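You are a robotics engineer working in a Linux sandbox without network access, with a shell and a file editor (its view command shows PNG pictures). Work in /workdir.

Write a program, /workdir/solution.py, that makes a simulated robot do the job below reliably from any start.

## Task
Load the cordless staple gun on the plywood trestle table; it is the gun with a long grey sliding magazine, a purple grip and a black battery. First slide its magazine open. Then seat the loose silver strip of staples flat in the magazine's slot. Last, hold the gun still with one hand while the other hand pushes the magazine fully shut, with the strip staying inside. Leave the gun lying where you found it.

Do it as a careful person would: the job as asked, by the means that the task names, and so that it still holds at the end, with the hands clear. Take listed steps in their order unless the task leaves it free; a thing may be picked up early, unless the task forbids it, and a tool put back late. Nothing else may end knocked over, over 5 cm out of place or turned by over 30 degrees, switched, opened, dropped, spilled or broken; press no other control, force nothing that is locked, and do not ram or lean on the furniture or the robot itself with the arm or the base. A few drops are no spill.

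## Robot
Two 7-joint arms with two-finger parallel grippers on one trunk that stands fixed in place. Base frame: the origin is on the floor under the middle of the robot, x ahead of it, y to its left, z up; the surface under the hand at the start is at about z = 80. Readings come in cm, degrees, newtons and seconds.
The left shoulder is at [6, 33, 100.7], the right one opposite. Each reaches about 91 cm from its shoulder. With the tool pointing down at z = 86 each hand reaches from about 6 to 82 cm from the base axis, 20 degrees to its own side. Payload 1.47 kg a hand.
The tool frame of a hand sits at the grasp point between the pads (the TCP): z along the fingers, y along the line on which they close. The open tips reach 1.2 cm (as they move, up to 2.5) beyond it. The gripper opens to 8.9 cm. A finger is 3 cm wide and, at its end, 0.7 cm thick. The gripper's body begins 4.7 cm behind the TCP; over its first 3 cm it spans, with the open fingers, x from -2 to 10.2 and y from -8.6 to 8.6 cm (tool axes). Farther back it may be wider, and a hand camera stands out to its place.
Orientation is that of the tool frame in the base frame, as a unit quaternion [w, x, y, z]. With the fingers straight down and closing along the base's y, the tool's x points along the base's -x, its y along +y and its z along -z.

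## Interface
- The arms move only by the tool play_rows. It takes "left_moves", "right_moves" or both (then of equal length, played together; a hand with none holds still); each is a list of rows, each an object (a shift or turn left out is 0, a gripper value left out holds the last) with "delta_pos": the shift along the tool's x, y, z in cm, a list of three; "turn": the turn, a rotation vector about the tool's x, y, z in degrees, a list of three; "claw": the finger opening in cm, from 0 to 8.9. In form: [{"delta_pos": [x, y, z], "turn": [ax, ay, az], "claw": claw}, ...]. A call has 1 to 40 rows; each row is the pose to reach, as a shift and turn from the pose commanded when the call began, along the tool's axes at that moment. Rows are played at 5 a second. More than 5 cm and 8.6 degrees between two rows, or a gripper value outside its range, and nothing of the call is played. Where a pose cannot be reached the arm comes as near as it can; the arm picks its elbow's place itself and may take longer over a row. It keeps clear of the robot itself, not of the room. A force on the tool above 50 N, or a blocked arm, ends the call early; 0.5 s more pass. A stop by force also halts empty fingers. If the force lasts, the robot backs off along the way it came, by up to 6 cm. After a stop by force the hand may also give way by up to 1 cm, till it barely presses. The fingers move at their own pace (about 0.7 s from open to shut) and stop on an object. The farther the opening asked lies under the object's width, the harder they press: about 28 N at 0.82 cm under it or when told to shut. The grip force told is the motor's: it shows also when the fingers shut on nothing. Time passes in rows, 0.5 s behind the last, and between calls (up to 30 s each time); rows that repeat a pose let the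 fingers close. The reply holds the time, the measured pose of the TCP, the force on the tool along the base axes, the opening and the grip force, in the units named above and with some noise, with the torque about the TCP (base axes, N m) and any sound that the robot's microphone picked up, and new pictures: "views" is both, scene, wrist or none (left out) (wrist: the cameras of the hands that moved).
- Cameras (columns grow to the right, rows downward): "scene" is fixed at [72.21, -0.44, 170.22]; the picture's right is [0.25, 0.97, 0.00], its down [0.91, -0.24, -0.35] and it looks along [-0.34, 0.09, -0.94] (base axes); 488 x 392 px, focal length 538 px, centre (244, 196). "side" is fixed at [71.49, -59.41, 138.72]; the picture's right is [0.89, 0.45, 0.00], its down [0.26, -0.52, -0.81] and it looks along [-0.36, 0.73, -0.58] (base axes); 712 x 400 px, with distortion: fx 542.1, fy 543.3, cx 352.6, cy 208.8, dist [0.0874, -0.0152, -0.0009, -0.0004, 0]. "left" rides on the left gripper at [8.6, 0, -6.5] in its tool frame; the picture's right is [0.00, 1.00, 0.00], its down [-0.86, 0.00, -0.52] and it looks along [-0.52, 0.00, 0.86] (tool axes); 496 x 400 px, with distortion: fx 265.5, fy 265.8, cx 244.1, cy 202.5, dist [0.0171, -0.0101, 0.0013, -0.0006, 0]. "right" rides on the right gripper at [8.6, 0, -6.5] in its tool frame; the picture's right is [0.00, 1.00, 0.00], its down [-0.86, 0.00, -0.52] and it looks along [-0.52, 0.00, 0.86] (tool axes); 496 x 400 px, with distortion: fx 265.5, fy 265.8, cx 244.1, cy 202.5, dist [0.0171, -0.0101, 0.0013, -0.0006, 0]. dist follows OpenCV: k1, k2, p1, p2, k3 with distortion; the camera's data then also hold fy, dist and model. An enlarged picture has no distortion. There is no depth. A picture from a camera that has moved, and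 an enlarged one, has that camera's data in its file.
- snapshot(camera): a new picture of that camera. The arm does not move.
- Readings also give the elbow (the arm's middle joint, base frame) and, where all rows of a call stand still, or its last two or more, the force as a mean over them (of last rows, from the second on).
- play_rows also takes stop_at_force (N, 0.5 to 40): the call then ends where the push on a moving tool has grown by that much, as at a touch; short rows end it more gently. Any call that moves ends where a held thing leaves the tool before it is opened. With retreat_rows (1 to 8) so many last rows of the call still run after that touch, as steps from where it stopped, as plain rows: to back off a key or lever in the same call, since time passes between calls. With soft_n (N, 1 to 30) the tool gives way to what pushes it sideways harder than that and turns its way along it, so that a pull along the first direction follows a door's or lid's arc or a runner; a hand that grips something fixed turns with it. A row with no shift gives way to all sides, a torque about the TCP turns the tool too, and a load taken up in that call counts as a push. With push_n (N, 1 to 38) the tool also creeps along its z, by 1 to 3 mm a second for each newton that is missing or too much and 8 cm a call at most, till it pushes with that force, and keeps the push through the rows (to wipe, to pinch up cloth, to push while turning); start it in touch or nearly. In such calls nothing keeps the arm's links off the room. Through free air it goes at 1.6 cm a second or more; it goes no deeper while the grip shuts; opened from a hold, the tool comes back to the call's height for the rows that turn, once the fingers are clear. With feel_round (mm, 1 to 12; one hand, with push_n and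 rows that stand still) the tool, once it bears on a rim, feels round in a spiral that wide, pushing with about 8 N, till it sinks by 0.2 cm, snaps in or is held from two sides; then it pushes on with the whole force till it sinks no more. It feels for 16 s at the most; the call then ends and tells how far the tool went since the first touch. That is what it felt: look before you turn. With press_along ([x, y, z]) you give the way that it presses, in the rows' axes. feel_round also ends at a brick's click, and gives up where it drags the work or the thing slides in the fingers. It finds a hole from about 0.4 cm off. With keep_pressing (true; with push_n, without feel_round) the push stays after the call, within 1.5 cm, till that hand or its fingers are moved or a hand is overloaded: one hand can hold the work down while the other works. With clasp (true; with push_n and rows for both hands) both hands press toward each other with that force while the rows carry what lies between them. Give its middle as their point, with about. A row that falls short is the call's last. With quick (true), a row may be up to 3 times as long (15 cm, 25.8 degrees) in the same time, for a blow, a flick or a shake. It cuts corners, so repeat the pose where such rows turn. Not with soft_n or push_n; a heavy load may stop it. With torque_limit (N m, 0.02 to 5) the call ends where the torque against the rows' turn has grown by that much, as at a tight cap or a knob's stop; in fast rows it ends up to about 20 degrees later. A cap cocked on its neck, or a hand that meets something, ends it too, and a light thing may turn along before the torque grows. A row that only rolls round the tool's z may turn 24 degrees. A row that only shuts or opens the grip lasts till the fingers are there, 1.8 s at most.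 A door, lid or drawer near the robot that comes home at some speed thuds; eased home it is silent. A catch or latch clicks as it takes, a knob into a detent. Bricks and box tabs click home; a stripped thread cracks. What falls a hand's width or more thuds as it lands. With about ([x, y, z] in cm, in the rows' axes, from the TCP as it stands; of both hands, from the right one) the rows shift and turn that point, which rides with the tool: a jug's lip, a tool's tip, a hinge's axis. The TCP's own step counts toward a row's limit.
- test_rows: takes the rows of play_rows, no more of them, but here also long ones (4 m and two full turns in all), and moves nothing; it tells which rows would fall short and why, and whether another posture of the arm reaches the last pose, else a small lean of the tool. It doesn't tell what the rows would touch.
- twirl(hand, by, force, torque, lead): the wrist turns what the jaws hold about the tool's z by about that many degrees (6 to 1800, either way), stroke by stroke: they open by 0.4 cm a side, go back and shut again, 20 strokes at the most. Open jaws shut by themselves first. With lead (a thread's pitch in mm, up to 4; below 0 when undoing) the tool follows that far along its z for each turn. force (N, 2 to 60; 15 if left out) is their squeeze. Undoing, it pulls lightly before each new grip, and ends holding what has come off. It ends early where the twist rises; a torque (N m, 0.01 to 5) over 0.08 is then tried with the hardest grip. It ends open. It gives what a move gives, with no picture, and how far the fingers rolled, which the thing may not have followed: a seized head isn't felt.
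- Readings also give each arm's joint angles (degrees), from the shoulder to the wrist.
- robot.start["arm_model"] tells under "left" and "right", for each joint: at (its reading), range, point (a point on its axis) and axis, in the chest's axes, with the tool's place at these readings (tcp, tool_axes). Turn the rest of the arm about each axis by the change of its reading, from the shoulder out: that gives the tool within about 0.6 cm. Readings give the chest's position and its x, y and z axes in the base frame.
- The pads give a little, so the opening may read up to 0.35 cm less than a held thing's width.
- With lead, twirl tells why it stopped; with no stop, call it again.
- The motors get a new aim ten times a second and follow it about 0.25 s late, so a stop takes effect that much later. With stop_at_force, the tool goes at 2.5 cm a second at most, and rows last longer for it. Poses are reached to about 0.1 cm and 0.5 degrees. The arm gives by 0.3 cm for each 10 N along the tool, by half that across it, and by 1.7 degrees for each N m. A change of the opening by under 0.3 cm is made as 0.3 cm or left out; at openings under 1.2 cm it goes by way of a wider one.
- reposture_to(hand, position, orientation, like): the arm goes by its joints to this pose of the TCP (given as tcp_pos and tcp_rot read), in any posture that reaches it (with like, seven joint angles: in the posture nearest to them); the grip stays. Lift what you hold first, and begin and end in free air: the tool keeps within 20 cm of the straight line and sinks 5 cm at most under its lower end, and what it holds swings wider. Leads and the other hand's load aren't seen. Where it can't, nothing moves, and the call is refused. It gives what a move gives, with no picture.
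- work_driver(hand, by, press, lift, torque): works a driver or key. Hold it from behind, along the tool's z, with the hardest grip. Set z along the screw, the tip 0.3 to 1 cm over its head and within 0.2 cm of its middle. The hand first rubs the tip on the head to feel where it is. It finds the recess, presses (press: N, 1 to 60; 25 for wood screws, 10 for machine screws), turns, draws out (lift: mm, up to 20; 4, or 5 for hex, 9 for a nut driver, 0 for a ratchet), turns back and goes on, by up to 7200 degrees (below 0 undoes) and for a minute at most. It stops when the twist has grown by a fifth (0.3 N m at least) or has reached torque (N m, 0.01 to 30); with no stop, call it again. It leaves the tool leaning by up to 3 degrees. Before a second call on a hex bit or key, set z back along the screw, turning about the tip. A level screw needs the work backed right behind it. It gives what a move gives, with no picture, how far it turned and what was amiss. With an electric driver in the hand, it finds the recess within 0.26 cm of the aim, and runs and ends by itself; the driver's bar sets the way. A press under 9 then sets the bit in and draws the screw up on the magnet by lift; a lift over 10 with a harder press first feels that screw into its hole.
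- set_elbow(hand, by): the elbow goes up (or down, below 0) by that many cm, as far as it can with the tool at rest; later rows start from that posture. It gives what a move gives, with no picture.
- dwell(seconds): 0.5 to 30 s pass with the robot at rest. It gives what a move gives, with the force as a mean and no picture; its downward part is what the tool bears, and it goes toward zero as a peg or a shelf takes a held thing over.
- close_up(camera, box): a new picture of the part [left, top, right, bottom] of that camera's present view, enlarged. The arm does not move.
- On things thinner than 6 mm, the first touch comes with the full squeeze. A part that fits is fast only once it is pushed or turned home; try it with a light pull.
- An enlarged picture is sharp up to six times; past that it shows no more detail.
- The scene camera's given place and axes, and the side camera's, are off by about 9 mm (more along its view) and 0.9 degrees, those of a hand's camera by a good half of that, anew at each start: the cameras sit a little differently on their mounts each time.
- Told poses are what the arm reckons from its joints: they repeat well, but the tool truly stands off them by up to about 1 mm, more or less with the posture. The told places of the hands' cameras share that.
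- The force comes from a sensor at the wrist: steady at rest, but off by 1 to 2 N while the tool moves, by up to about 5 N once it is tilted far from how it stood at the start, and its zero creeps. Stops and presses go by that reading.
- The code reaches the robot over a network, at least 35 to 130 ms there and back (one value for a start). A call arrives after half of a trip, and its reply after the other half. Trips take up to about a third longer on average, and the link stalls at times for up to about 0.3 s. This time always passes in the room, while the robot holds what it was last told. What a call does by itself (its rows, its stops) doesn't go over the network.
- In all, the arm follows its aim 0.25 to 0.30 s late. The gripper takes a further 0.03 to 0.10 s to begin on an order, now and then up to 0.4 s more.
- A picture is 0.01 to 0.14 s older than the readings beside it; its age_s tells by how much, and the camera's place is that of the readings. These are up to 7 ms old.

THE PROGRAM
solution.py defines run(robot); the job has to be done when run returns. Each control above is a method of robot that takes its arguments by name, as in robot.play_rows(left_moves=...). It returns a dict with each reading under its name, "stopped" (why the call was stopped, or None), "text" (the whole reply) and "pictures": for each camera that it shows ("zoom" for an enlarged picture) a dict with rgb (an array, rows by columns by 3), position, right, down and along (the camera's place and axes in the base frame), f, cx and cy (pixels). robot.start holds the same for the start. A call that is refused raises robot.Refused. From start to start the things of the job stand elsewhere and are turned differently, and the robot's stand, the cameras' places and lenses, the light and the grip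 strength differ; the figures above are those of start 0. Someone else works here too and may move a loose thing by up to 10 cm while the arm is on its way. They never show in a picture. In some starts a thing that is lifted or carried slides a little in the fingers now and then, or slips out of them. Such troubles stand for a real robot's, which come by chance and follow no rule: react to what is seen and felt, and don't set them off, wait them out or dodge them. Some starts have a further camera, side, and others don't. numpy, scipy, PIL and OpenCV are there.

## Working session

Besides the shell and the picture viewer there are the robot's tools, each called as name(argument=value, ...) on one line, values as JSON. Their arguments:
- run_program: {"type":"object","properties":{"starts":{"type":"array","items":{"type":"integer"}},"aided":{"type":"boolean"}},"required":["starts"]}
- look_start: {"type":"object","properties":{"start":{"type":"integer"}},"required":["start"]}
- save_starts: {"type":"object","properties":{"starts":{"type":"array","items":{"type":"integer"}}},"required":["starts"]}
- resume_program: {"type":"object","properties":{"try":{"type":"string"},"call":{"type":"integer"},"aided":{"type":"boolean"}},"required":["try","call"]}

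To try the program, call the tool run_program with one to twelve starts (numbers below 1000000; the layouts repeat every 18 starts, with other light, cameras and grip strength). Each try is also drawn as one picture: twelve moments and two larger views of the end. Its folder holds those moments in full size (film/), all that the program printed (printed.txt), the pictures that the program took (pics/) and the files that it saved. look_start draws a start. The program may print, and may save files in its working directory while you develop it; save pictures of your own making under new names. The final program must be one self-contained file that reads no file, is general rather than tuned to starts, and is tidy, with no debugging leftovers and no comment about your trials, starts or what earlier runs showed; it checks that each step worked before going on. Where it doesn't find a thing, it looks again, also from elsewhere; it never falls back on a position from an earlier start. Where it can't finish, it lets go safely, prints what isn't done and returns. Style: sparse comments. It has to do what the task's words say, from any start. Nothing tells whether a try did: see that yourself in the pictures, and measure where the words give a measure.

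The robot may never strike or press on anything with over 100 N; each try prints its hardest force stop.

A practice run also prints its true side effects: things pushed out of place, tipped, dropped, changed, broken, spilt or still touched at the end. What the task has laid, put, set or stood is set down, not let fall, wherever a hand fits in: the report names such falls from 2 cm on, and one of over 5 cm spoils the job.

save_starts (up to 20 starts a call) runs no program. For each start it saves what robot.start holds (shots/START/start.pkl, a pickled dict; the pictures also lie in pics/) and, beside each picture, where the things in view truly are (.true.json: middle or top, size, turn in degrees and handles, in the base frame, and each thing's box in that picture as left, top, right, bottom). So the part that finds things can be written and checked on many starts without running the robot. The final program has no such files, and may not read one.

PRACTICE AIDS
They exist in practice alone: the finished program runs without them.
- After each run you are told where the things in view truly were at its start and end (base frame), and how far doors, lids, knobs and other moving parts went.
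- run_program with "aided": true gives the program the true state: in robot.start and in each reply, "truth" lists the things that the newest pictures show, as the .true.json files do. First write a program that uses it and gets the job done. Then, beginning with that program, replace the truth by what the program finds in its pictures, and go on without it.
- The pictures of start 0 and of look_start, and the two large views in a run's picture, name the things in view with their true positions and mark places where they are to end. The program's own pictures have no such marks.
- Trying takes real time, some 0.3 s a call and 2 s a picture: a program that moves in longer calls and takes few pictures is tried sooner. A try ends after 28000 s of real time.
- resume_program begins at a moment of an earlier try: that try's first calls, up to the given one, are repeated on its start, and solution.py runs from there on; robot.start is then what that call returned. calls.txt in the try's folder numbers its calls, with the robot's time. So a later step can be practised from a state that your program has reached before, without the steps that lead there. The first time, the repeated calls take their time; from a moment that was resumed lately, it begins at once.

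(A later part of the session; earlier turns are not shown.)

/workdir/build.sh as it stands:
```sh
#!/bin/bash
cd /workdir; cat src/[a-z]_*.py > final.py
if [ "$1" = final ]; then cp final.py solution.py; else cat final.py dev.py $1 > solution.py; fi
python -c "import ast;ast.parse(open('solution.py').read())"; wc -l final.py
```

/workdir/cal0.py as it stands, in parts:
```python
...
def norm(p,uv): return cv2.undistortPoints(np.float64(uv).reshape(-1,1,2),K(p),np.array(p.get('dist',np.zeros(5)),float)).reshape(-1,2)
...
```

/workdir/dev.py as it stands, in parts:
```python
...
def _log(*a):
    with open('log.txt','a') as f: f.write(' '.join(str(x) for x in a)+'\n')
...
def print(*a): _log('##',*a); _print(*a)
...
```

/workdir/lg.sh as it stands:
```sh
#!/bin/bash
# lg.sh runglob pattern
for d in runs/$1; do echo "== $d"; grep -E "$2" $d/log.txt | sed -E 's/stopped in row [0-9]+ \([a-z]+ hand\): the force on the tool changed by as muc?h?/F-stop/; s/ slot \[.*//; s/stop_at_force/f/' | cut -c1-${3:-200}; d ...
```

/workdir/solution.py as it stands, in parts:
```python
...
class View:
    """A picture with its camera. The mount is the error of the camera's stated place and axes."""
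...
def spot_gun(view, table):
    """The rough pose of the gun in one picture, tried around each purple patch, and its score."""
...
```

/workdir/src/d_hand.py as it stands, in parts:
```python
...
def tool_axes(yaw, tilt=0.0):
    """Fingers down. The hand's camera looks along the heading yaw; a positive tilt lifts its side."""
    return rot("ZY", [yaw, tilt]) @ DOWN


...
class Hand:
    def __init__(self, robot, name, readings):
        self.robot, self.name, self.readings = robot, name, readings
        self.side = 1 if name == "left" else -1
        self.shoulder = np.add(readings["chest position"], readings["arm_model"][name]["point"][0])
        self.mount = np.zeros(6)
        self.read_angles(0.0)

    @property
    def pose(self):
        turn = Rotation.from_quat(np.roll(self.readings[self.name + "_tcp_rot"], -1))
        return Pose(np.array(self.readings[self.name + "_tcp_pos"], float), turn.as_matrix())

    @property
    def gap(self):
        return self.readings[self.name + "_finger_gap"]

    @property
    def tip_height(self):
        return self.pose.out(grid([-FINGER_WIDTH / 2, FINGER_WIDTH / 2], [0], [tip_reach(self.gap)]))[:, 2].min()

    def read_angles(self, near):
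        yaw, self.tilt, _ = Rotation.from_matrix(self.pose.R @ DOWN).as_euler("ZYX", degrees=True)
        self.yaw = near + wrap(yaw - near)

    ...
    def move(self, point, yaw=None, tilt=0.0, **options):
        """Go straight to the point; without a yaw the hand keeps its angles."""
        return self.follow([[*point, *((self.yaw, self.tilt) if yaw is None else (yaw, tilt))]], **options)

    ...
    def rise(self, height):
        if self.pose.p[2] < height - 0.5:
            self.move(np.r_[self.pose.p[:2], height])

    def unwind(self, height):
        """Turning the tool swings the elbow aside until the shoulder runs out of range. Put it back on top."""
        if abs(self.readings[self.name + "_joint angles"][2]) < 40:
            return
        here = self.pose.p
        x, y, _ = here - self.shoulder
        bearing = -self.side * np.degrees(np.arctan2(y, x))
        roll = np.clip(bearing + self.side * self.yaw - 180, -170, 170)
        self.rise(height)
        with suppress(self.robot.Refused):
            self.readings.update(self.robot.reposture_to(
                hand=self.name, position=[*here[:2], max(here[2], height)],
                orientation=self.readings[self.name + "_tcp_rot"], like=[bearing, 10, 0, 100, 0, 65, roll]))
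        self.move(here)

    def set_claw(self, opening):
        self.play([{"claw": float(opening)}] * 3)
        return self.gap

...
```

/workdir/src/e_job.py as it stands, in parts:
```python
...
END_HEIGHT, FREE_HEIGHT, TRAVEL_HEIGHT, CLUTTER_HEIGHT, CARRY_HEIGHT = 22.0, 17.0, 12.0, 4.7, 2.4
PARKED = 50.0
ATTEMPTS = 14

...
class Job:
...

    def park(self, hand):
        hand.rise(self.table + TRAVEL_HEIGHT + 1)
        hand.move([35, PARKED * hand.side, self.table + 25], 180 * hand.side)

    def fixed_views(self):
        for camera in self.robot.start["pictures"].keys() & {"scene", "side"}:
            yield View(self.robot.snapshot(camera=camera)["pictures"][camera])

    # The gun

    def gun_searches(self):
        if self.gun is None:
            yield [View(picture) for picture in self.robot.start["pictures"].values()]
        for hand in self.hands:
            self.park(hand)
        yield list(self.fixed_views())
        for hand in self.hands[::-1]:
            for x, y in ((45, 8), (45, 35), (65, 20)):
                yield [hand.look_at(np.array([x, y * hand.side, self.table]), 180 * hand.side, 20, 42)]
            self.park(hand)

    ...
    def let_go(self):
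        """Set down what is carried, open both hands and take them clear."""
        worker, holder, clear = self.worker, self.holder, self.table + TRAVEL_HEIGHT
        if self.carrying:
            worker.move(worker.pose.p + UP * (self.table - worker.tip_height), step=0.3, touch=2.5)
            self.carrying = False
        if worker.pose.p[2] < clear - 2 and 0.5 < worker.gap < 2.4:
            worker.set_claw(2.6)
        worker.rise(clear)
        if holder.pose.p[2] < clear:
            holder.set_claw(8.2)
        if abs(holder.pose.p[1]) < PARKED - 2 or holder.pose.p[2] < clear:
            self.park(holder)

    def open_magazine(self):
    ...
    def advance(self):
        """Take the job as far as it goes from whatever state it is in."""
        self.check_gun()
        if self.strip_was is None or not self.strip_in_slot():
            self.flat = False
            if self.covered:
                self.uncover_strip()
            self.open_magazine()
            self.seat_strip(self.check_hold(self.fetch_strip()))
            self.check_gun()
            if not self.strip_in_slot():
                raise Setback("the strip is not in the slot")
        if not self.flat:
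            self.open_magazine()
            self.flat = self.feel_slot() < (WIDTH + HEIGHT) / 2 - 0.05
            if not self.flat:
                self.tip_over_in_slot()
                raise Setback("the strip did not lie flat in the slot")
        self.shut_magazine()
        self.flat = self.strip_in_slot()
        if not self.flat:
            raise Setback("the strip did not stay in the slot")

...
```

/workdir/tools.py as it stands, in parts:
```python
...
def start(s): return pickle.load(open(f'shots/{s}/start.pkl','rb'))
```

save_starts(starts=[3001,3002,3003,3004,3005,3006,3007,3008,3009,3010,3011,3012,3013,3014,3015,3016,3017,3018,3019,3020])

```text
shots/3001: start.pkl, pics/000_scene.true.json, pics/000_right.true.json, pics/000_left.true.json, pics/000_side.true.json
shots/3002: start.pkl, pics/000_scene.true.json, pics/000_right.true.json, pics/000_left.true.json, pics/000_side.true.json
shots/3003: start.pkl, pics/000_scene.true.json, pics/000_right.true.json, pics/000_left.true.json, pics/000_side.true.json
shots/3004: start.pkl, pics/000_scene.true.json, pics/000_right.true.json, pics/000_left.true.json, pics/000_side.true.json
shots/3005: start.pkl, pics/000_scene.true.json, pics/000_right.true.json, pics/000_left.true.json, pics/000_side.true.json
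shots/3006: start.pkl, pics/000_scene.true.json, pics/000_right.true.json, pics/000_left.true.json, pics/000_side.true.json
shots/3007: start.pkl, pics/000_scene.true.json, pics/000_right.true.json, pics/000_left.true.json, pics/000_side.true.json
shots/3008: start.pkl, pics/000_scene.true.json, pics/000_right.true.json, pics/000_left.true.json, pics/000_side.true.json
shots/3009: start.pkl, pics/000_scene.true.json, pics/000_right.true.json, pics/000_left.true.json, pics/000_side.true.json
shots/3010: start.pkl, pics/000_scene.true.json, pics/000_right.true.json, pics/000_left.true.json, pics/000_side.true.json
shots/3011: start.pkl, pics/000_scene.true.json, pics/000_right.true.json, pics/000_left.true.json, pics/000_side.true.json
shots/3012: start.pkl, pics/000_scene.true.json, pics/000_right.true.json, pics/000_left.true.json, pics/000_side.true.json
shots/3013: start.pkl, pics/000_scene.true.json, pics/000_right.true.json, pics/000_left.true.json, pics/000_side.true.json
shots/3014: start.pkl, pics/000_scene.true.json, pics/000_right.true.json, pics/000_left.true.json, pics/000_side.true.json
shots/3015: start.pkl, pics/000_scene.true.json, pics/000_right.true.json, pics/000_left.true.json, pics/000_side.true.json
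shots/3016: start.pkl, pics/000_scene.true.json, pics/000_right.true.json, pics/000_left.true.json, pics/000_side.true.json
shots/3017: start.pkl, pics/000_scene.true.json, pics/000_right.true.json, pics/000_left.true.json, pics/000_side.true.json
shots/3018: start.pkl, pics/000_scene.true.json, pics/000_right.true.json, pics/000_left.true.json, pics/000_side.true.json
shots/3019: start.pkl, pics/000_scene.true.json, pics/000_right.true.json, pics/000_left.true.json, pics/000_side.true.json
shots/3020: start.pkl, pics/000_scene.true.json, pics/000_right.true.json, pics/000_left.true.json, pics/000_side.true.json
```

save_starts(starts=[4001,4002,4003,4004,4005,4006,4007,4008,4009,4010,4011,4012,4013,4014,4015,4016,4017,4018,4019,27011])

```text
shots/4001: start.pkl, pics/000_scene.true.json, pics/000_right.true.json, pics/000_left.true.json, pics/000_side.true.json
shots/4002: start.pkl, pics/000_scene.true.json, pics/000_right.true.json, pics/000_left.true.json, pics/000_side.true.json
shots/4003: start.pkl, pics/000_scene.true.json, pics/000_right.true.json, pics/000_left.true.json, pics/000_side.true.json
shots/4004: start.pkl, pics/000_scene.true.json, pics/000_right.true.json, pics/000_left.true.json, pics/000_side.true.json
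shots/4005: start.pkl, pics/000_scene.true.json, pics/000_right.true.json, pics/000_left.true.json, pics/000_side.true.json
shots/4006: start.pkl, pics/000_scene.true.json, pics/000_right.true.json, pics/000_left.true.json, pics/000_side.true.json
shots/4007: start.pkl, pics/000_scene.true.json, pics/000_right.true.json, pics/000_left.true.json, pics/000_side.true.json
shots/4008: start.pkl, pics/000_scene.true.json, pics/000_right.true.json, pics/000_left.true.json, pics/000_side.true.json
shots/4009: start.pkl, pics/000_scene.true.json, pics/000_right.true.json, pics/000_left.true.json, pics/000_side.true.json
shots/4010: start.pkl, pics/000_scene.true.json, pics/000_right.true.json, pics/000_left.true.json, pics/000_side.true.json
shots/4011: start.pkl, pics/000_scene.true.json, pics/000_right.true.json, pics/000_left.true.json, pics/000_side.true.json
shots/4012: start.pkl, pics/000_scene.true.json, pics/000_right.true.json, pics/000_left.true.json, pics/000_side.true.json
shots/4013: start.pkl, pics/000_scene.true.json, pics/000_right.true.json, pics/000_left.true.json, pics/000_side.true.json
shots/4014: start.pkl, pics/000_scene.true.json, pics/000_right.true.json, pics/000_left.true.json, pics/000_side.true.json
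shots/4015: start.pkl, pics/000_scene.true.json, pics/000_right.true.json, pics/000_left.true.json, pics/000_side.true.json
shots/4016: start.pkl, pics/000_scene.true.json, pics/000_right.true.json, pics/000_left.true.json, pics/000_side.true.json
shots/4017: start.pkl, pics/000_scene.true.json, pics/000_right.true.json, pics/000_left.true.json, pics/000_side.true.json
shots/4018: start.pkl, pics/000_scene.true.json, pics/000_right.true.json, pics/000_left.true.json, pics/000_side.true.json
shots/4019: start.pkl, pics/000_scene.true.json, pics/000_right.true.json, pics/000_left.true.json, pics/000_side.true.json
shots/27011: start.pkl, pics/000_scene.true.json, pics/000_right.true.json, pics/000_left.true.json, pics/000_side.true.json
```

```bash
cd /workdir && cat > post.py <<'E'
import pickle,glob,numpy as np
rows={'left':[],'right':[]}
for f in sorted(glob.glob('shots/*/start.pkl'),key=lambda f:int(f.split('/')[1])):
    d=pickle.load(open(f,'rb')); n=int(f.split('/')[1])
    for h in rows: rows[h].append([n,*d[h+'_tcp_pos'],*d[h+'_tcp_rot'],*d[h+'_joint angles'],d[h+'_finger_gap']])
np.set_printoptions(linewidth=200,suppress=True,precision=1)
for h,r in rows.items():
    r=np.array(r); print(h,len(r)); print(np.percentile(r[:,1:],[0,5,50,95,100],axis=0))
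    odd=(r[:,14]>0)|(np.abs(r[:,2])>40)|(np.abs(r[:,10])>55)|(np.abs(r[:,6])<0.99)|(r[:,14]<-165)
    print(r[odd])
E
python post.py
```

```text
left 98
[[  33.2    6.5  102.7   -0.    -0.     1.    -0.    19.2  -46.3  -50.6   92.2  -30.    72.6 -158.7    8.9]
 [  34.3    8.4  102.9   -0.    -0.     1.    -0.    34.6  -38.2  -47.9  106.7  -27.3   73.9 -156.3    8.9]
 [  38.2   16.3  109.2    0.     0.     1.     0.    53.1  -21.1  -16.4  116.5   -6.7   84.7 -141.6    8.9]
 [  44.8   24.1  113.5    0.     0.     1.     0.    83.7   -9.5    2.   124.4   -0.1   94.7 -135.6    8.9]
 [  48.7   25.7  113.7    0.     0.     1.     0.    85.3    3.5   11.6  128.3    0.9  100.  -134.1    8.9]]
[]
right 98
[[  33.4  -65.2  102.8   -0.    -0.     1.    -0.  -101.3  -48.9  -51.    92.5  -35.4   73.4 -154.9    8.9]
 [  34.2  -26.3  103.2   -0.    -0.     1.    -0.    44.5  -41.1  -49.9  108.   -26.5   77.2 -142.8    8.9]
 [  38.2  -17.2  108.4    0.     0.     1.     0.    64.5  -28.9  -25.1  117.6  -13.8   86.5 -139.2    8.9]
 [  44.5  -10.1  113.     0.     0.     1.     0.    84.5  -14.8   -7.7  125.6   -2.    94.  -137.5    8.9]
 [  54.1   -8.8  113.7    0.     0.     1.     0.    85.7   36.5  104.4  127.9   26.4   99.5  157.3    8.9]]
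[[   10.     52.2   -32.6   102.8     0.      0.      1.      0.    -84.1    36.5   104.4   108.4   -35.4    83.5  -151.8     8.9]
 [ 1016.     54.1   -35.1   103.2     0.      0.      1.     -0.   -101.3   -26.2    84.3   104.3    26.4    79.6   157.3     8.9]
 [27011.     46.4   -65.2   106.2     0.      0.      1.      0.    -26.1     7.5   -13.6    92.5     1.8    80.2   140.1     8.9]]
```

```bash
cd /workdir && python - <<'E'
s=open('src/d_hand.py').read()
old=s[s.index('    def unwind(self, height):'):s.index('    def set_claw(')]
new='''    def easy_joints(self, point, yaw):
        """Roughly the joint angles for this place and yaw with the elbow on top."""
        x, y, _ = point - self.shoulder
        bearing = -self.side * np.degrees(np.arctan2(y, x))
        return np.array([bearing, 10, 0, 100, 0, 65, bearing + self.side * yaw - 180])

    @property
    def twisted(self):
        """Whether the elbow is far round, or the wrist stands at the other end of its range."""
        off = np.abs(self.joints - self.easy_joints(self.pose.p, self.yaw))
        return off[2] > 70 or off[4] > 90 or off[6] > 150

    def reposture(self, point, yaw, tilt=0.0):
        turn = np.roll(Rotation.from_matrix(tool_axes(yaw, tilt)).as_quat(), 1)
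        with suppress(self.robot.Refused):
            self.readings.update(self.robot.reposture_to(
                hand=self.name, position=point.tolist(), orientation=turn.tolist(),
                like=np.clip(self.easy_joints(point, yaw), -170, 170).tolist()))
            self.read_angles(yaw)

    def unwind(self, height):
        """Turning the tool swings the elbow aside until the shoulder runs out of range. Put it back on top."""
        if abs(self.joints[2]) >= 40:
            here = self.pose.p
            self.rise(height)
            self.reposture(np.r_[here[:2], max(here[2], height)], self.yaw, self.tilt)
            self.move(here)

'''
s=s.replace(old,new)
s=s.replace('''    @property
    def gap(self):''','''    @property
    def joints(self):
        return np.array(self.readings[self.name + "_joint angles"])

    @property
    def gap(self):''')
open('src/d_hand.py','w').write(s)
s=open('src/e_job.py').read()
old=s[s.index('    def park(self, hand):'):s.index('    def fixed_views(')]
new='''    def park(self, hand):
        place, yaw = np.array([35, 50 * hand.side, self.table + 25]), 180 * hand.side
        if not hand.twisted:
            if np.linalg.norm(hand.pose.p - place) < 2:
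                return
            hand.rise(self.table + TRAVEL_HEIGHT + 1)
            if hand.move(place, yaw) or self.readings["stopped"]:
                return
        hand.rise(self.table + END_HEIGHT)
        hand.reposture(place, yaw)

'''
s=s.replace(old,new)
s=s.replace('PARKED = 50.0\n','')
old='''        if abs(holder.pose.p[1]) < PARKED - 2 or holder.pose.p[2] < clear:
            self.park(holder)
'''
assert old in s
s=s.replace(old,'        self.park(holder)\n')
old='''        """Take the job as far as it goes from whatever state it is in."""
'''
s=s.replace(old,old+'''        for hand in self.hands:
            if hand.twisted:
                self.park(hand)
''')
open('src/e_job.py','w').write(s)
E
grep -n PARKED src/*; cat > x8.py <<'E'

_rp=Hand.reposture
def _rp1(self,*a):
    b=self.joints; p=self.pose.p; _rp(self,*a); _log(f"t{self.readings['t']} reposture",self.name,np.round(p),np.round(b),'->',np.round(self.pose.p),np.round(self.joints),round(self.yaw),self.readings['stopped'])
Hand.reposture=_rp1
E
./build.sh x8.py
python - <<'E'
# how near do ordinary runs come to the 'twisted' limits?
import pickle,glob,numpy as np
o=[]
for f in glob.glob('/workdir/runs/033*/joints.pkl')+glob.glob('/workdir/runs/02[6-9]*/joints.pkl'):
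    for n,fn,q,mg,p,yaw in pickle.load(open(f,'rb')):
        s=1 if n=='left' else -1; b=-s*np.degrees(np.arctan2(p[1]-33*s,p[0]-6))
        o.append((s,abs(q[2]),abs(q[4]),abs(q[6]-(b+s*yaw-180))))
o=np.array(o)
for s in(1,-1): print(s,np.round(np.percentile(o[o[:,0]==s,1:],[50,95,99,100],axis=0)).tolist())
E
```

```text
1097 final.py
1 [[11.0, 9.0, 8.0], [38.0, 26.0, 96.0], [54.0, 36.0, 112.0], [75.0, 56.0, 147.0]]
-1 [[14.0, 2.0, 2.0], [29.0, 17.0, 132.0], [34.0, 21.0, 146.0], [36.0, 21.0, 147.0]]
```

run_program(starts=[27011,1016,10], aided=true)

```text
start 27011: the program ran to its end; ended at 139 s after 81 calls; force stops 0; side effects: none; picture: runs/041_start27011/film.png
truly, at the start (base frame, cm): staple gun magazine middle [57.9, -5.7, 83.3], slid to 0.0 (shut 0.0, open 11.0); staple strip middle [64.4, 23.6, 80.4], turned -95.0 degrees; staple gun magazine top [57.9, -7.5, 82.5], turned 90.0 degrees; staple gun middle [52.1, -9.7, 82.6], turned 180.0 degrees; staple gun battery release catch middle [46.1, 4.4, 85.2], turned to -0.0 degrees (shut 0.0, open 10.0); seam roller wheel middle [45.0, 33.0, 81.9], turned to 0.0 degrees (shut 0.0, open 360.0); staple gun battery middle [46.1, 3.4, 82.6], turned 180.0 degrees
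truly, at the end (base frame, cm): staple gun magazine middle [57.8, -5.9, 83.3], slid to 0.0 (shut 0.0, open 11.0); staple strip middle [57.8, -7.6, 83.1], turned -89.0 degrees; staple gun magazine top [57.8, -7.7, 82.5], turned 90.0 degrees; staple gun middle [52.0, -9.9, 82.6], turned -180.0 degrees; staple gun trigger middle [48.9, -12.2, 82.2], slid to -0.0 (shut 0.0, open 0.7); staple gun battery release catch middle [45.9, 4.2, 85.2], turned to -0.0 degrees (shut 0.0, open 10.0); staple gun battery middle [45.9, 3.2, 82.6], turned -180.0 degrees; stapler safety nose middle [61.2, -18.4, 82.6], slid to -0.0 (shut 0.0, open 0.8); blue underlay piece middle [72.0, -9.0, 81.9], turned 90.0 degrees; plywood subfloor panel middle [72.0, -9.0, 80.9], turned 90.0 degrees; damp pine board middle [88.0, -7.0, 80.9], turned 90.0 degrees
truly, parts that move: staple gun magazine slides from 0 (shut) to 110 (open) mm: 0 at the start, 0 to 110 on the way, 0 at the end; staple gun battery release catch turns from 0 (shut) to 10 (open) degrees: -0 at the start, -0 to -0 on the way, -0 at the end; seam roller wheel turns from 0 (shut) to 360 (open) degrees: 0 at the start, 0 to 0 on the way, 0 at the end; staple gun trigger slides from 0 (shut) to 7 (open) mm: -0 at the start, -0 to -0 on the way, -0 at the end; stapler safety nose slides from 0 (shut) to 8 (open) mm: -0 at the start, -0 to -0 on the way, -0 at the end
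The gun is loaded and shut.

start 1016: the program ran to its end; ended at 168 s after 96 calls; force stops 0; side effects: none; picture: runs/041_start1016/film.png
truly, at the start (base frame, cm): staple gun magazine middle [47.9, -15.7, 83.3], slid to 0.0 (shut 0.0, open 11.0); staple strip middle [41.7, 9.0, 80.4], turned 46.0 degrees; staple gun magazine top [47.9, -17.5, 82.5], turned 90.0 degrees; staple gun middle [42.1, -19.7, 82.6], turned 180.0 degrees; stapler safety nose middle [51.2, -28.3, 82.6], slid to -0.0 (shut 0.0, open 0.8); blue underlay piece middle [62.0, -19.0, 81.9], turned 90.0 degrees; plywood subfloor panel middle [62.0, -19.0, 80.9], turned 90.0 degrees; staple gun trigger middle [39.0, -22.0, 82.2], slid to -0.0 (shut 0.0, open 0.7); staple gun battery release catch middle [36.1, -5.6, 85.2], turned to -0.0 degrees (shut 0.0, open 10.0); staple gun battery middle [36.1, -6.6, 82.6], turned 180.0 degrees; seam roller wheel middle [35.0, 23.0, 81.9], turned to 0.0 degrees (shut 0.0, open 360.0); damp pine board middle [78.0, -17.0, 80.9], turned 90.0 degrees; blistered cork panel middle [50.0, 35.0, 80.7], turned 90.0 degrees; bare baseboard piece middle [67.9, 30.0, 80.6], turned 90.0 degrees; sander battery release catch middle [95.0, -26.5, 97.2], turned to -0.0 degrees (shut 0.0, open 10.0); sander battery middle [95.0, -23.8, 96.2], turned -180.0 degrees
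truly, at the end (base frame, cm): staple gun magazine middle [47.7, -15.8, 83.3], slid to 0.0 (shut 0.0, open 11.0); staple strip middle [47.8, -17.5, 83.1], turned 90.0 degrees; staple gun magazine top [47.8, -17.5, 82.5], turned 91.0 degrees; staple gun middle [42.0, -19.7, 82.6], turned -179.0 degrees; staple gun trigger middle [38.9, -22.1, 82.2], slid to -0.0 (shut 0.0, open 0.7); staple gun battery release catch middle [35.8, -5.7, 85.2], turned to -0.0 degrees (shut 0.0, open 10.0); staple gun battery middle [35.9, -6.7, 82.6], turned -179.0 degrees; stapler safety nose middle [51.2, -28.2, 82.6], slid to -0.0 (shut 0.0, open 0.8); blue underlay piece middle [62.0, -19.0, 81.9], turned 90.0 degrees; plywood subfloor panel middle [62.0, -19.0, 80.9], turned 90.0 degrees; damp pine board middle [78.0, -17.0, 80.9], turned 90.0 degrees
truly, parts that move: staple gun magazine slides from 0 (shut) to 110 (open) mm: 0 at the start, 0 to 110 on the way, 0 at the end; stapler safety nose slides from 0 (shut) to 8 (open) mm: -0 at the start, -0 to -0 on the way, -0 at the end; staple gun trigger slides from 0 (shut) to 7 (open) mm: -0 at the start, -0 to -0 on the way, -0 at the end; staple gun battery release catch turns from 0 (shut) to 10 (open) degrees: -0 at the start, -0 to -0 on the way, -0 at the end; seam roller wheel turns from 0 (shut) to 360 (open) degrees: 0 at the start, 0 to 0 on the way, 0 at the end; sander battery release catch turns from 0 (shut) to 10 (open) degrees: -0 at the start, -0 to -0 on the way, -0 at the end
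Setback: the strip is no longer where it was
The gun is loaded and shut.

start 10: the program ran to its end; ended at 135 s after 78 calls; force stops 0; side effects: none; picture: runs/041_start10/film.png
truly, at the start (base frame, cm): staple gun magazine middle [52.9, -15.7, 83.3], slid to 0.0 (shut 0.0, open 11.0); staple strip middle [57.4, 13.8, 80.4], turned -32.0 degrees; staple gun magazine top [52.9, -17.5, 82.5], turned 90.0 degrees; staple gun middle [47.2, -19.6, 82.6], turned -180.0 degrees; stapler safety nose middle [56.3, -28.2, 82.6], slid to -0.0 (shut 0.0, open 0.8); staple gun trigger middle [44.0, -22.0, 82.2], slid to -0.0 (shut 0.0, open 0.7); seam roller wheel middle [40.0, 23.0, 81.9], turned to 0.0 degrees (shut 0.0, open 360.0); blue underlay piece middle [67.0, -19.0, 81.9], turned 90.0 degrees; plywood subfloor panel middle [67.0, -19.0, 80.9], turned 90.0 degrees; staple gun battery release catch middle [41.1, -5.6, 85.2], turned to -0.0 degrees (shut 0.0, open 10.0); blistered cork panel middle [55.0, 35.0, 80.7], turned 90.0 degrees; seam roller middle [37.9, 36.3, 81.5], turned 90.0 degrees; staple gun battery middle [41.1, -6.6, 82.6], turned -180.0 degrees; damp pine board middle [83.0, -17.0, 80.9], turned 90.0 degrees; bare baseboard piece middle [72.9, 30.0, 80.6], turned 90.0 degrees
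truly, at the end (base frame, cm): staple gun magazine middle [52.7, -15.5, 83.3], slid to 0.0 (shut 0.0, open 11.0); staple strip middle [52.8, -17.2, 83.1], turned -89.0 degrees; staple gun magazine top [52.7, -17.3, 82.5], turned 91.0 degrees; staple gun middle [47.0, -19.5, 82.6], turned -179.0 degrees; staple gun trigger middle [43.9, -21.9, 82.2], slid to -0.0 (shut 0.0, open 0.7); staple gun battery release catch middle [40.8, -5.5, 85.2], turned to -0.0 degrees (shut 0.0, open 10.0); staple gun battery middle [40.8, -6.5, 82.6], turned -179.0 degrees; stapler safety nose middle [56.2, -28.0, 82.6], slid to -0.0 (shut 0.0, open 0.8); blue underlay piece middle [67.0, -19.0, 81.9], turned 90.0 degrees; plywood subfloor panel middle [67.0, -19.0, 80.9], turned 90.0 degrees; damp pine board middle [83.0, -17.0, 80.9], turned 90.0 degrees
truly, parts that move: staple gun magazine slides from 0 (shut) to 110 (open) mm: 0 at the start, 0 to 110 on the way, 0 at the end; stapler safety nose slides from 0 (shut) to 8 (open) mm: -0 at the start, -0 to -0 on the way, -0 at the end; staple gun trigger slides from 0 (shut) to 7 (open) mm: -0 at the start, -0 to -0 on the way, -0 at the end; seam roller wheel turns from 0 (shut) to 360 (open) degrees: 0 at the start, 0 to 0 on the way, 0 at the end; staple gun battery release catch turns from 0 (shut) to 10 (open) degrees: -0 at the start, -0 to -0 on the way, -0 at the end
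The gun is loaded and shut.
```

```bash
cd /workdir && ./lg.sh '037_*' 'reposture|out of reach|##|Traceback|^end' 220
```

```text
== runs/037_*grep: runs/037_*/log.txt: No such file or directory
```

```bash
cd /workdir && ls -ld --time-style=full-iso runs/03[5-9]* runs/04* | awk '{print $6,substr($7,1,8),$9}' | tail -22; ls -lt --time-style=full-iso . src | head -24 | awk '{print $6,substr($7,1,8),$9}'; ./lg.sh '041_*' 'reposture|out of reach|##|Traceback|^end' 220
```

```text
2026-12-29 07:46:40 runs/035_start180014
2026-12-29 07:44:18 runs/035_start27011
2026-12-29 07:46:52 runs/035_start360015
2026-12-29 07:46:20 runs/035_start45012
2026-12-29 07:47:48 runs/035_start540016
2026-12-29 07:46:19 runs/035_start630007
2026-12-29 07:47:25 runs/035_start720017
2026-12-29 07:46:27 runs/035_start810003
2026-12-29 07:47:28 runs/035_start900000
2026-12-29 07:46:54 runs/035_start90013
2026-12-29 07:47:14 runs/035_start9010
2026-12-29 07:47:08 runs/035_start999008
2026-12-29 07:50:39 runs/036_start27011
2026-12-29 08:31:21 runs/041_start10
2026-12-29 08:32:23 runs/041_start1016
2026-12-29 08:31:32 runs/041_start27011
  
  
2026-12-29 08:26:11 runs
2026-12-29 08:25:24 solution.py
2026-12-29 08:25:24 final.py
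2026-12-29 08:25:24 x8.py
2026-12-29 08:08:06 post.py
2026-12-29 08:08:06 shots
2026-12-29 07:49:26 good_v1.py
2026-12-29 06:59:29 x7x.py
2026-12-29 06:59:29 x7a.py
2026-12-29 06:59:19 v1.png
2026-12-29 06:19:22 x7.py
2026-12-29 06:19:22 dev.py
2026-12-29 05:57:59 x6.py
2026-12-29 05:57:30 t_cl2.py
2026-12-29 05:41:38 t_cl.py
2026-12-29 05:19:59 x5.py
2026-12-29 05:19:21 tj.py
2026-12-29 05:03:24 t_slot3.py
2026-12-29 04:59:13 t_slot2.py
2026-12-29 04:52:36 x4.py
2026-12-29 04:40:16 x3.py
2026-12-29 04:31:46 t_slot.py
== runs/041_start10
t3.2 reposture right [ 52. -33. 103.] [ -84.   36.  104.  108.  -35.   84. -152.] -> [ 35. -50. 105.] [-30. -28.   0. 130.   0.  78. -30.] -180 None
## The gun is loaded and shut.
end 134.7 T strip ([52.8, -17.2, 83.1], -89.0, 0)
== runs/041_start1016
t4.5 reposture right [ 54. -35. 103.] [-101.  -26.   84.  104.   26.   80.  157.] -> [ 35. -50. 105.] [-30. -28.   0. 130.   0.  78. -30.] -180 None
## Setback: the strip is no longer where it was
t86.4 reposture left [50. 10. 97.] [  74.   14.  -56.  106.   23.   73. -123.] -> [50. 10. 97.] [  17.    8.    6.  107.   11.   70. -114.] 47 None
## The gun is loaded and shut.
end 168.0 T strip ([47.8, -17.5, 83.1], 90.0, 0)
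== runs/041_start27011
t4.2 reposture right [ 46. -65. 106.] [-26.   8. -14.  92.   2.  80. 140.] -> [ 35. -50. 105.] [-30. -28.  -0. 130.   0.  78. -30.] -180 None
t61.3 reposture left [64. 24. 97.] [  37.   30.  -44.   84.   33.   77. -108.] -> [64. 24. 97.] [ -4.  24.  10.  86.   8.  70. -93.] 85 None
## The gun is loaded and shut.
end 139.1 T strip ([57.8, -7.6, 83.1], -89.0, 0)
```

View /workdir/runs/041_start1016/film.png

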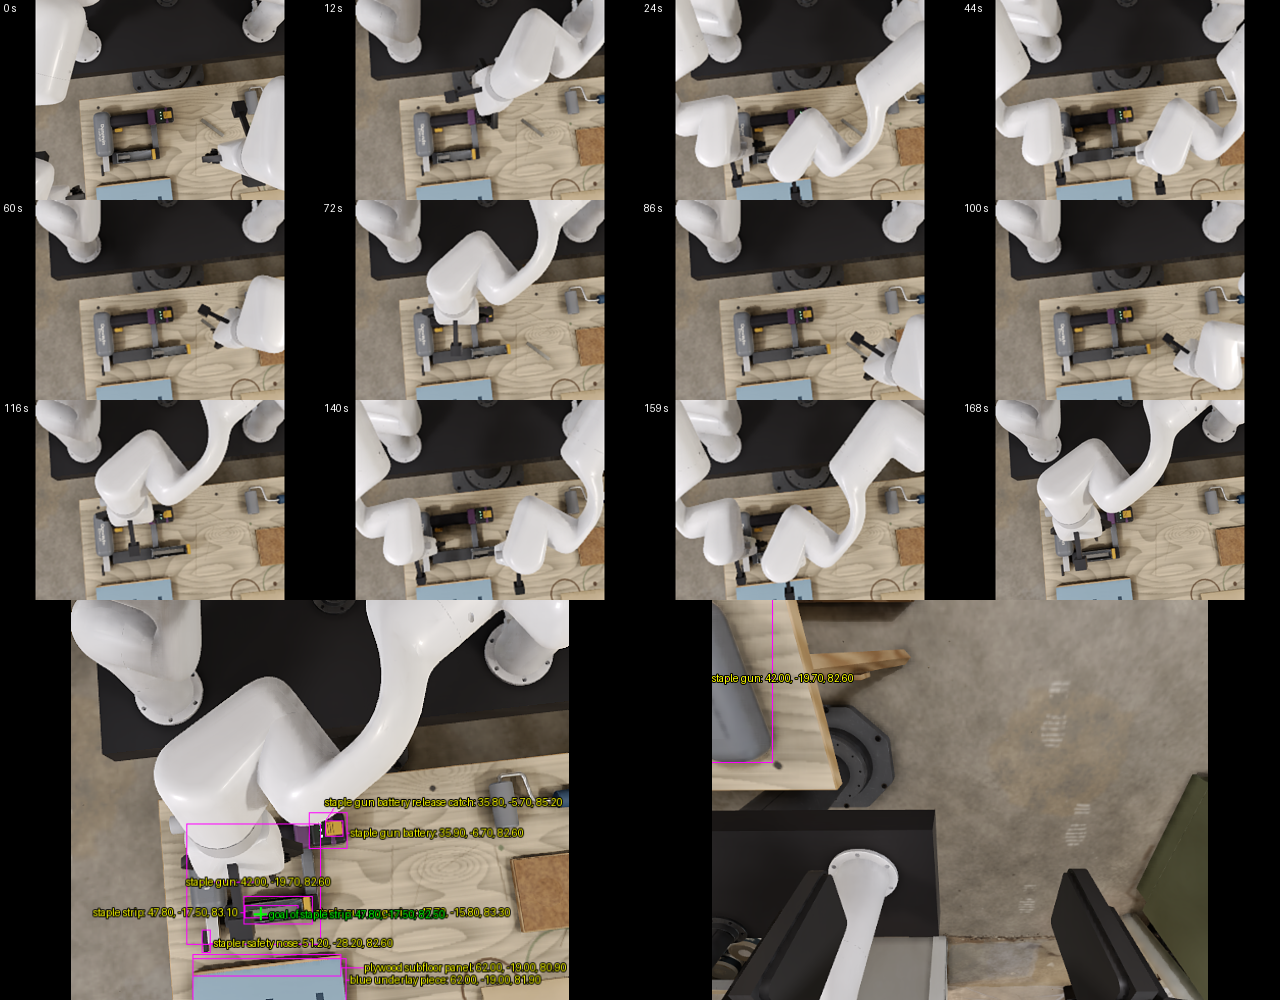

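```bash
cd /workdir && ./build.sh final && cat > t_all.py <<'E'
import pickle,glob,json,numpy as np,importlib.util
spec=importlib.util.spec_from_file_location('s','/workdir/solution.py'); m=importlib.util.module_from_spec(spec); spec.loader.exec_module(m)
out=[]
for f in sorted(glob.glob('shots/*/start.pkl'),key=lambda f:int(f.split('/')[1])):
    n=f.split('/')[1]; d=pickle.load(open(f,'rb')); top=None
    for j in glob.glob(f'shots/{n}/pics/*.true.json'):
        t=json.load(open(j)); t=t if isinstance(t,list) else next(v for v in t.values() if isinstance(v,list))
        for x in t:
            if x['name']=='staple gun magazine' and 'top' in x: top=x['top']
    r={c:m.spot_gun(m.View(p),80.0) for c,p in d['pictures'].items()}
    c=max(r,key=lambda c:r[c][0]); s,g=r[c]
    err=np.hypot(g.x-top[0],g.y-top[1]) if g and top else -1
    out.append((s,err,abs(g.yaw) if g else -1,len(r)))
    if s<0.7 or err>3 or err<0 or abs(g.yaw)>10: print(n,c,round(s,2),round(err,1),g and round(g.yaw),{k:round(float(v[0]),2) for k,v in r.items()})
o=np.array(out); print(len(o),np.round(np.percentile(o,[0,5,50,95,100],axis=0),2).tolist())
E
time python t_all.py
```

```text
1097 final.py
98 [[0.86, 0.15, 0.0, 4.0], [0.98, 0.31, 0.0, 4.0], [1.0, 0.94, 0.5, 4.0], [1.0, 1.78, 1.5, 4.0], [1.0, 2.34, 2.14, 4.0]]
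real	0m20.596s
user	0m17.432s
sys	0m3.417s
```

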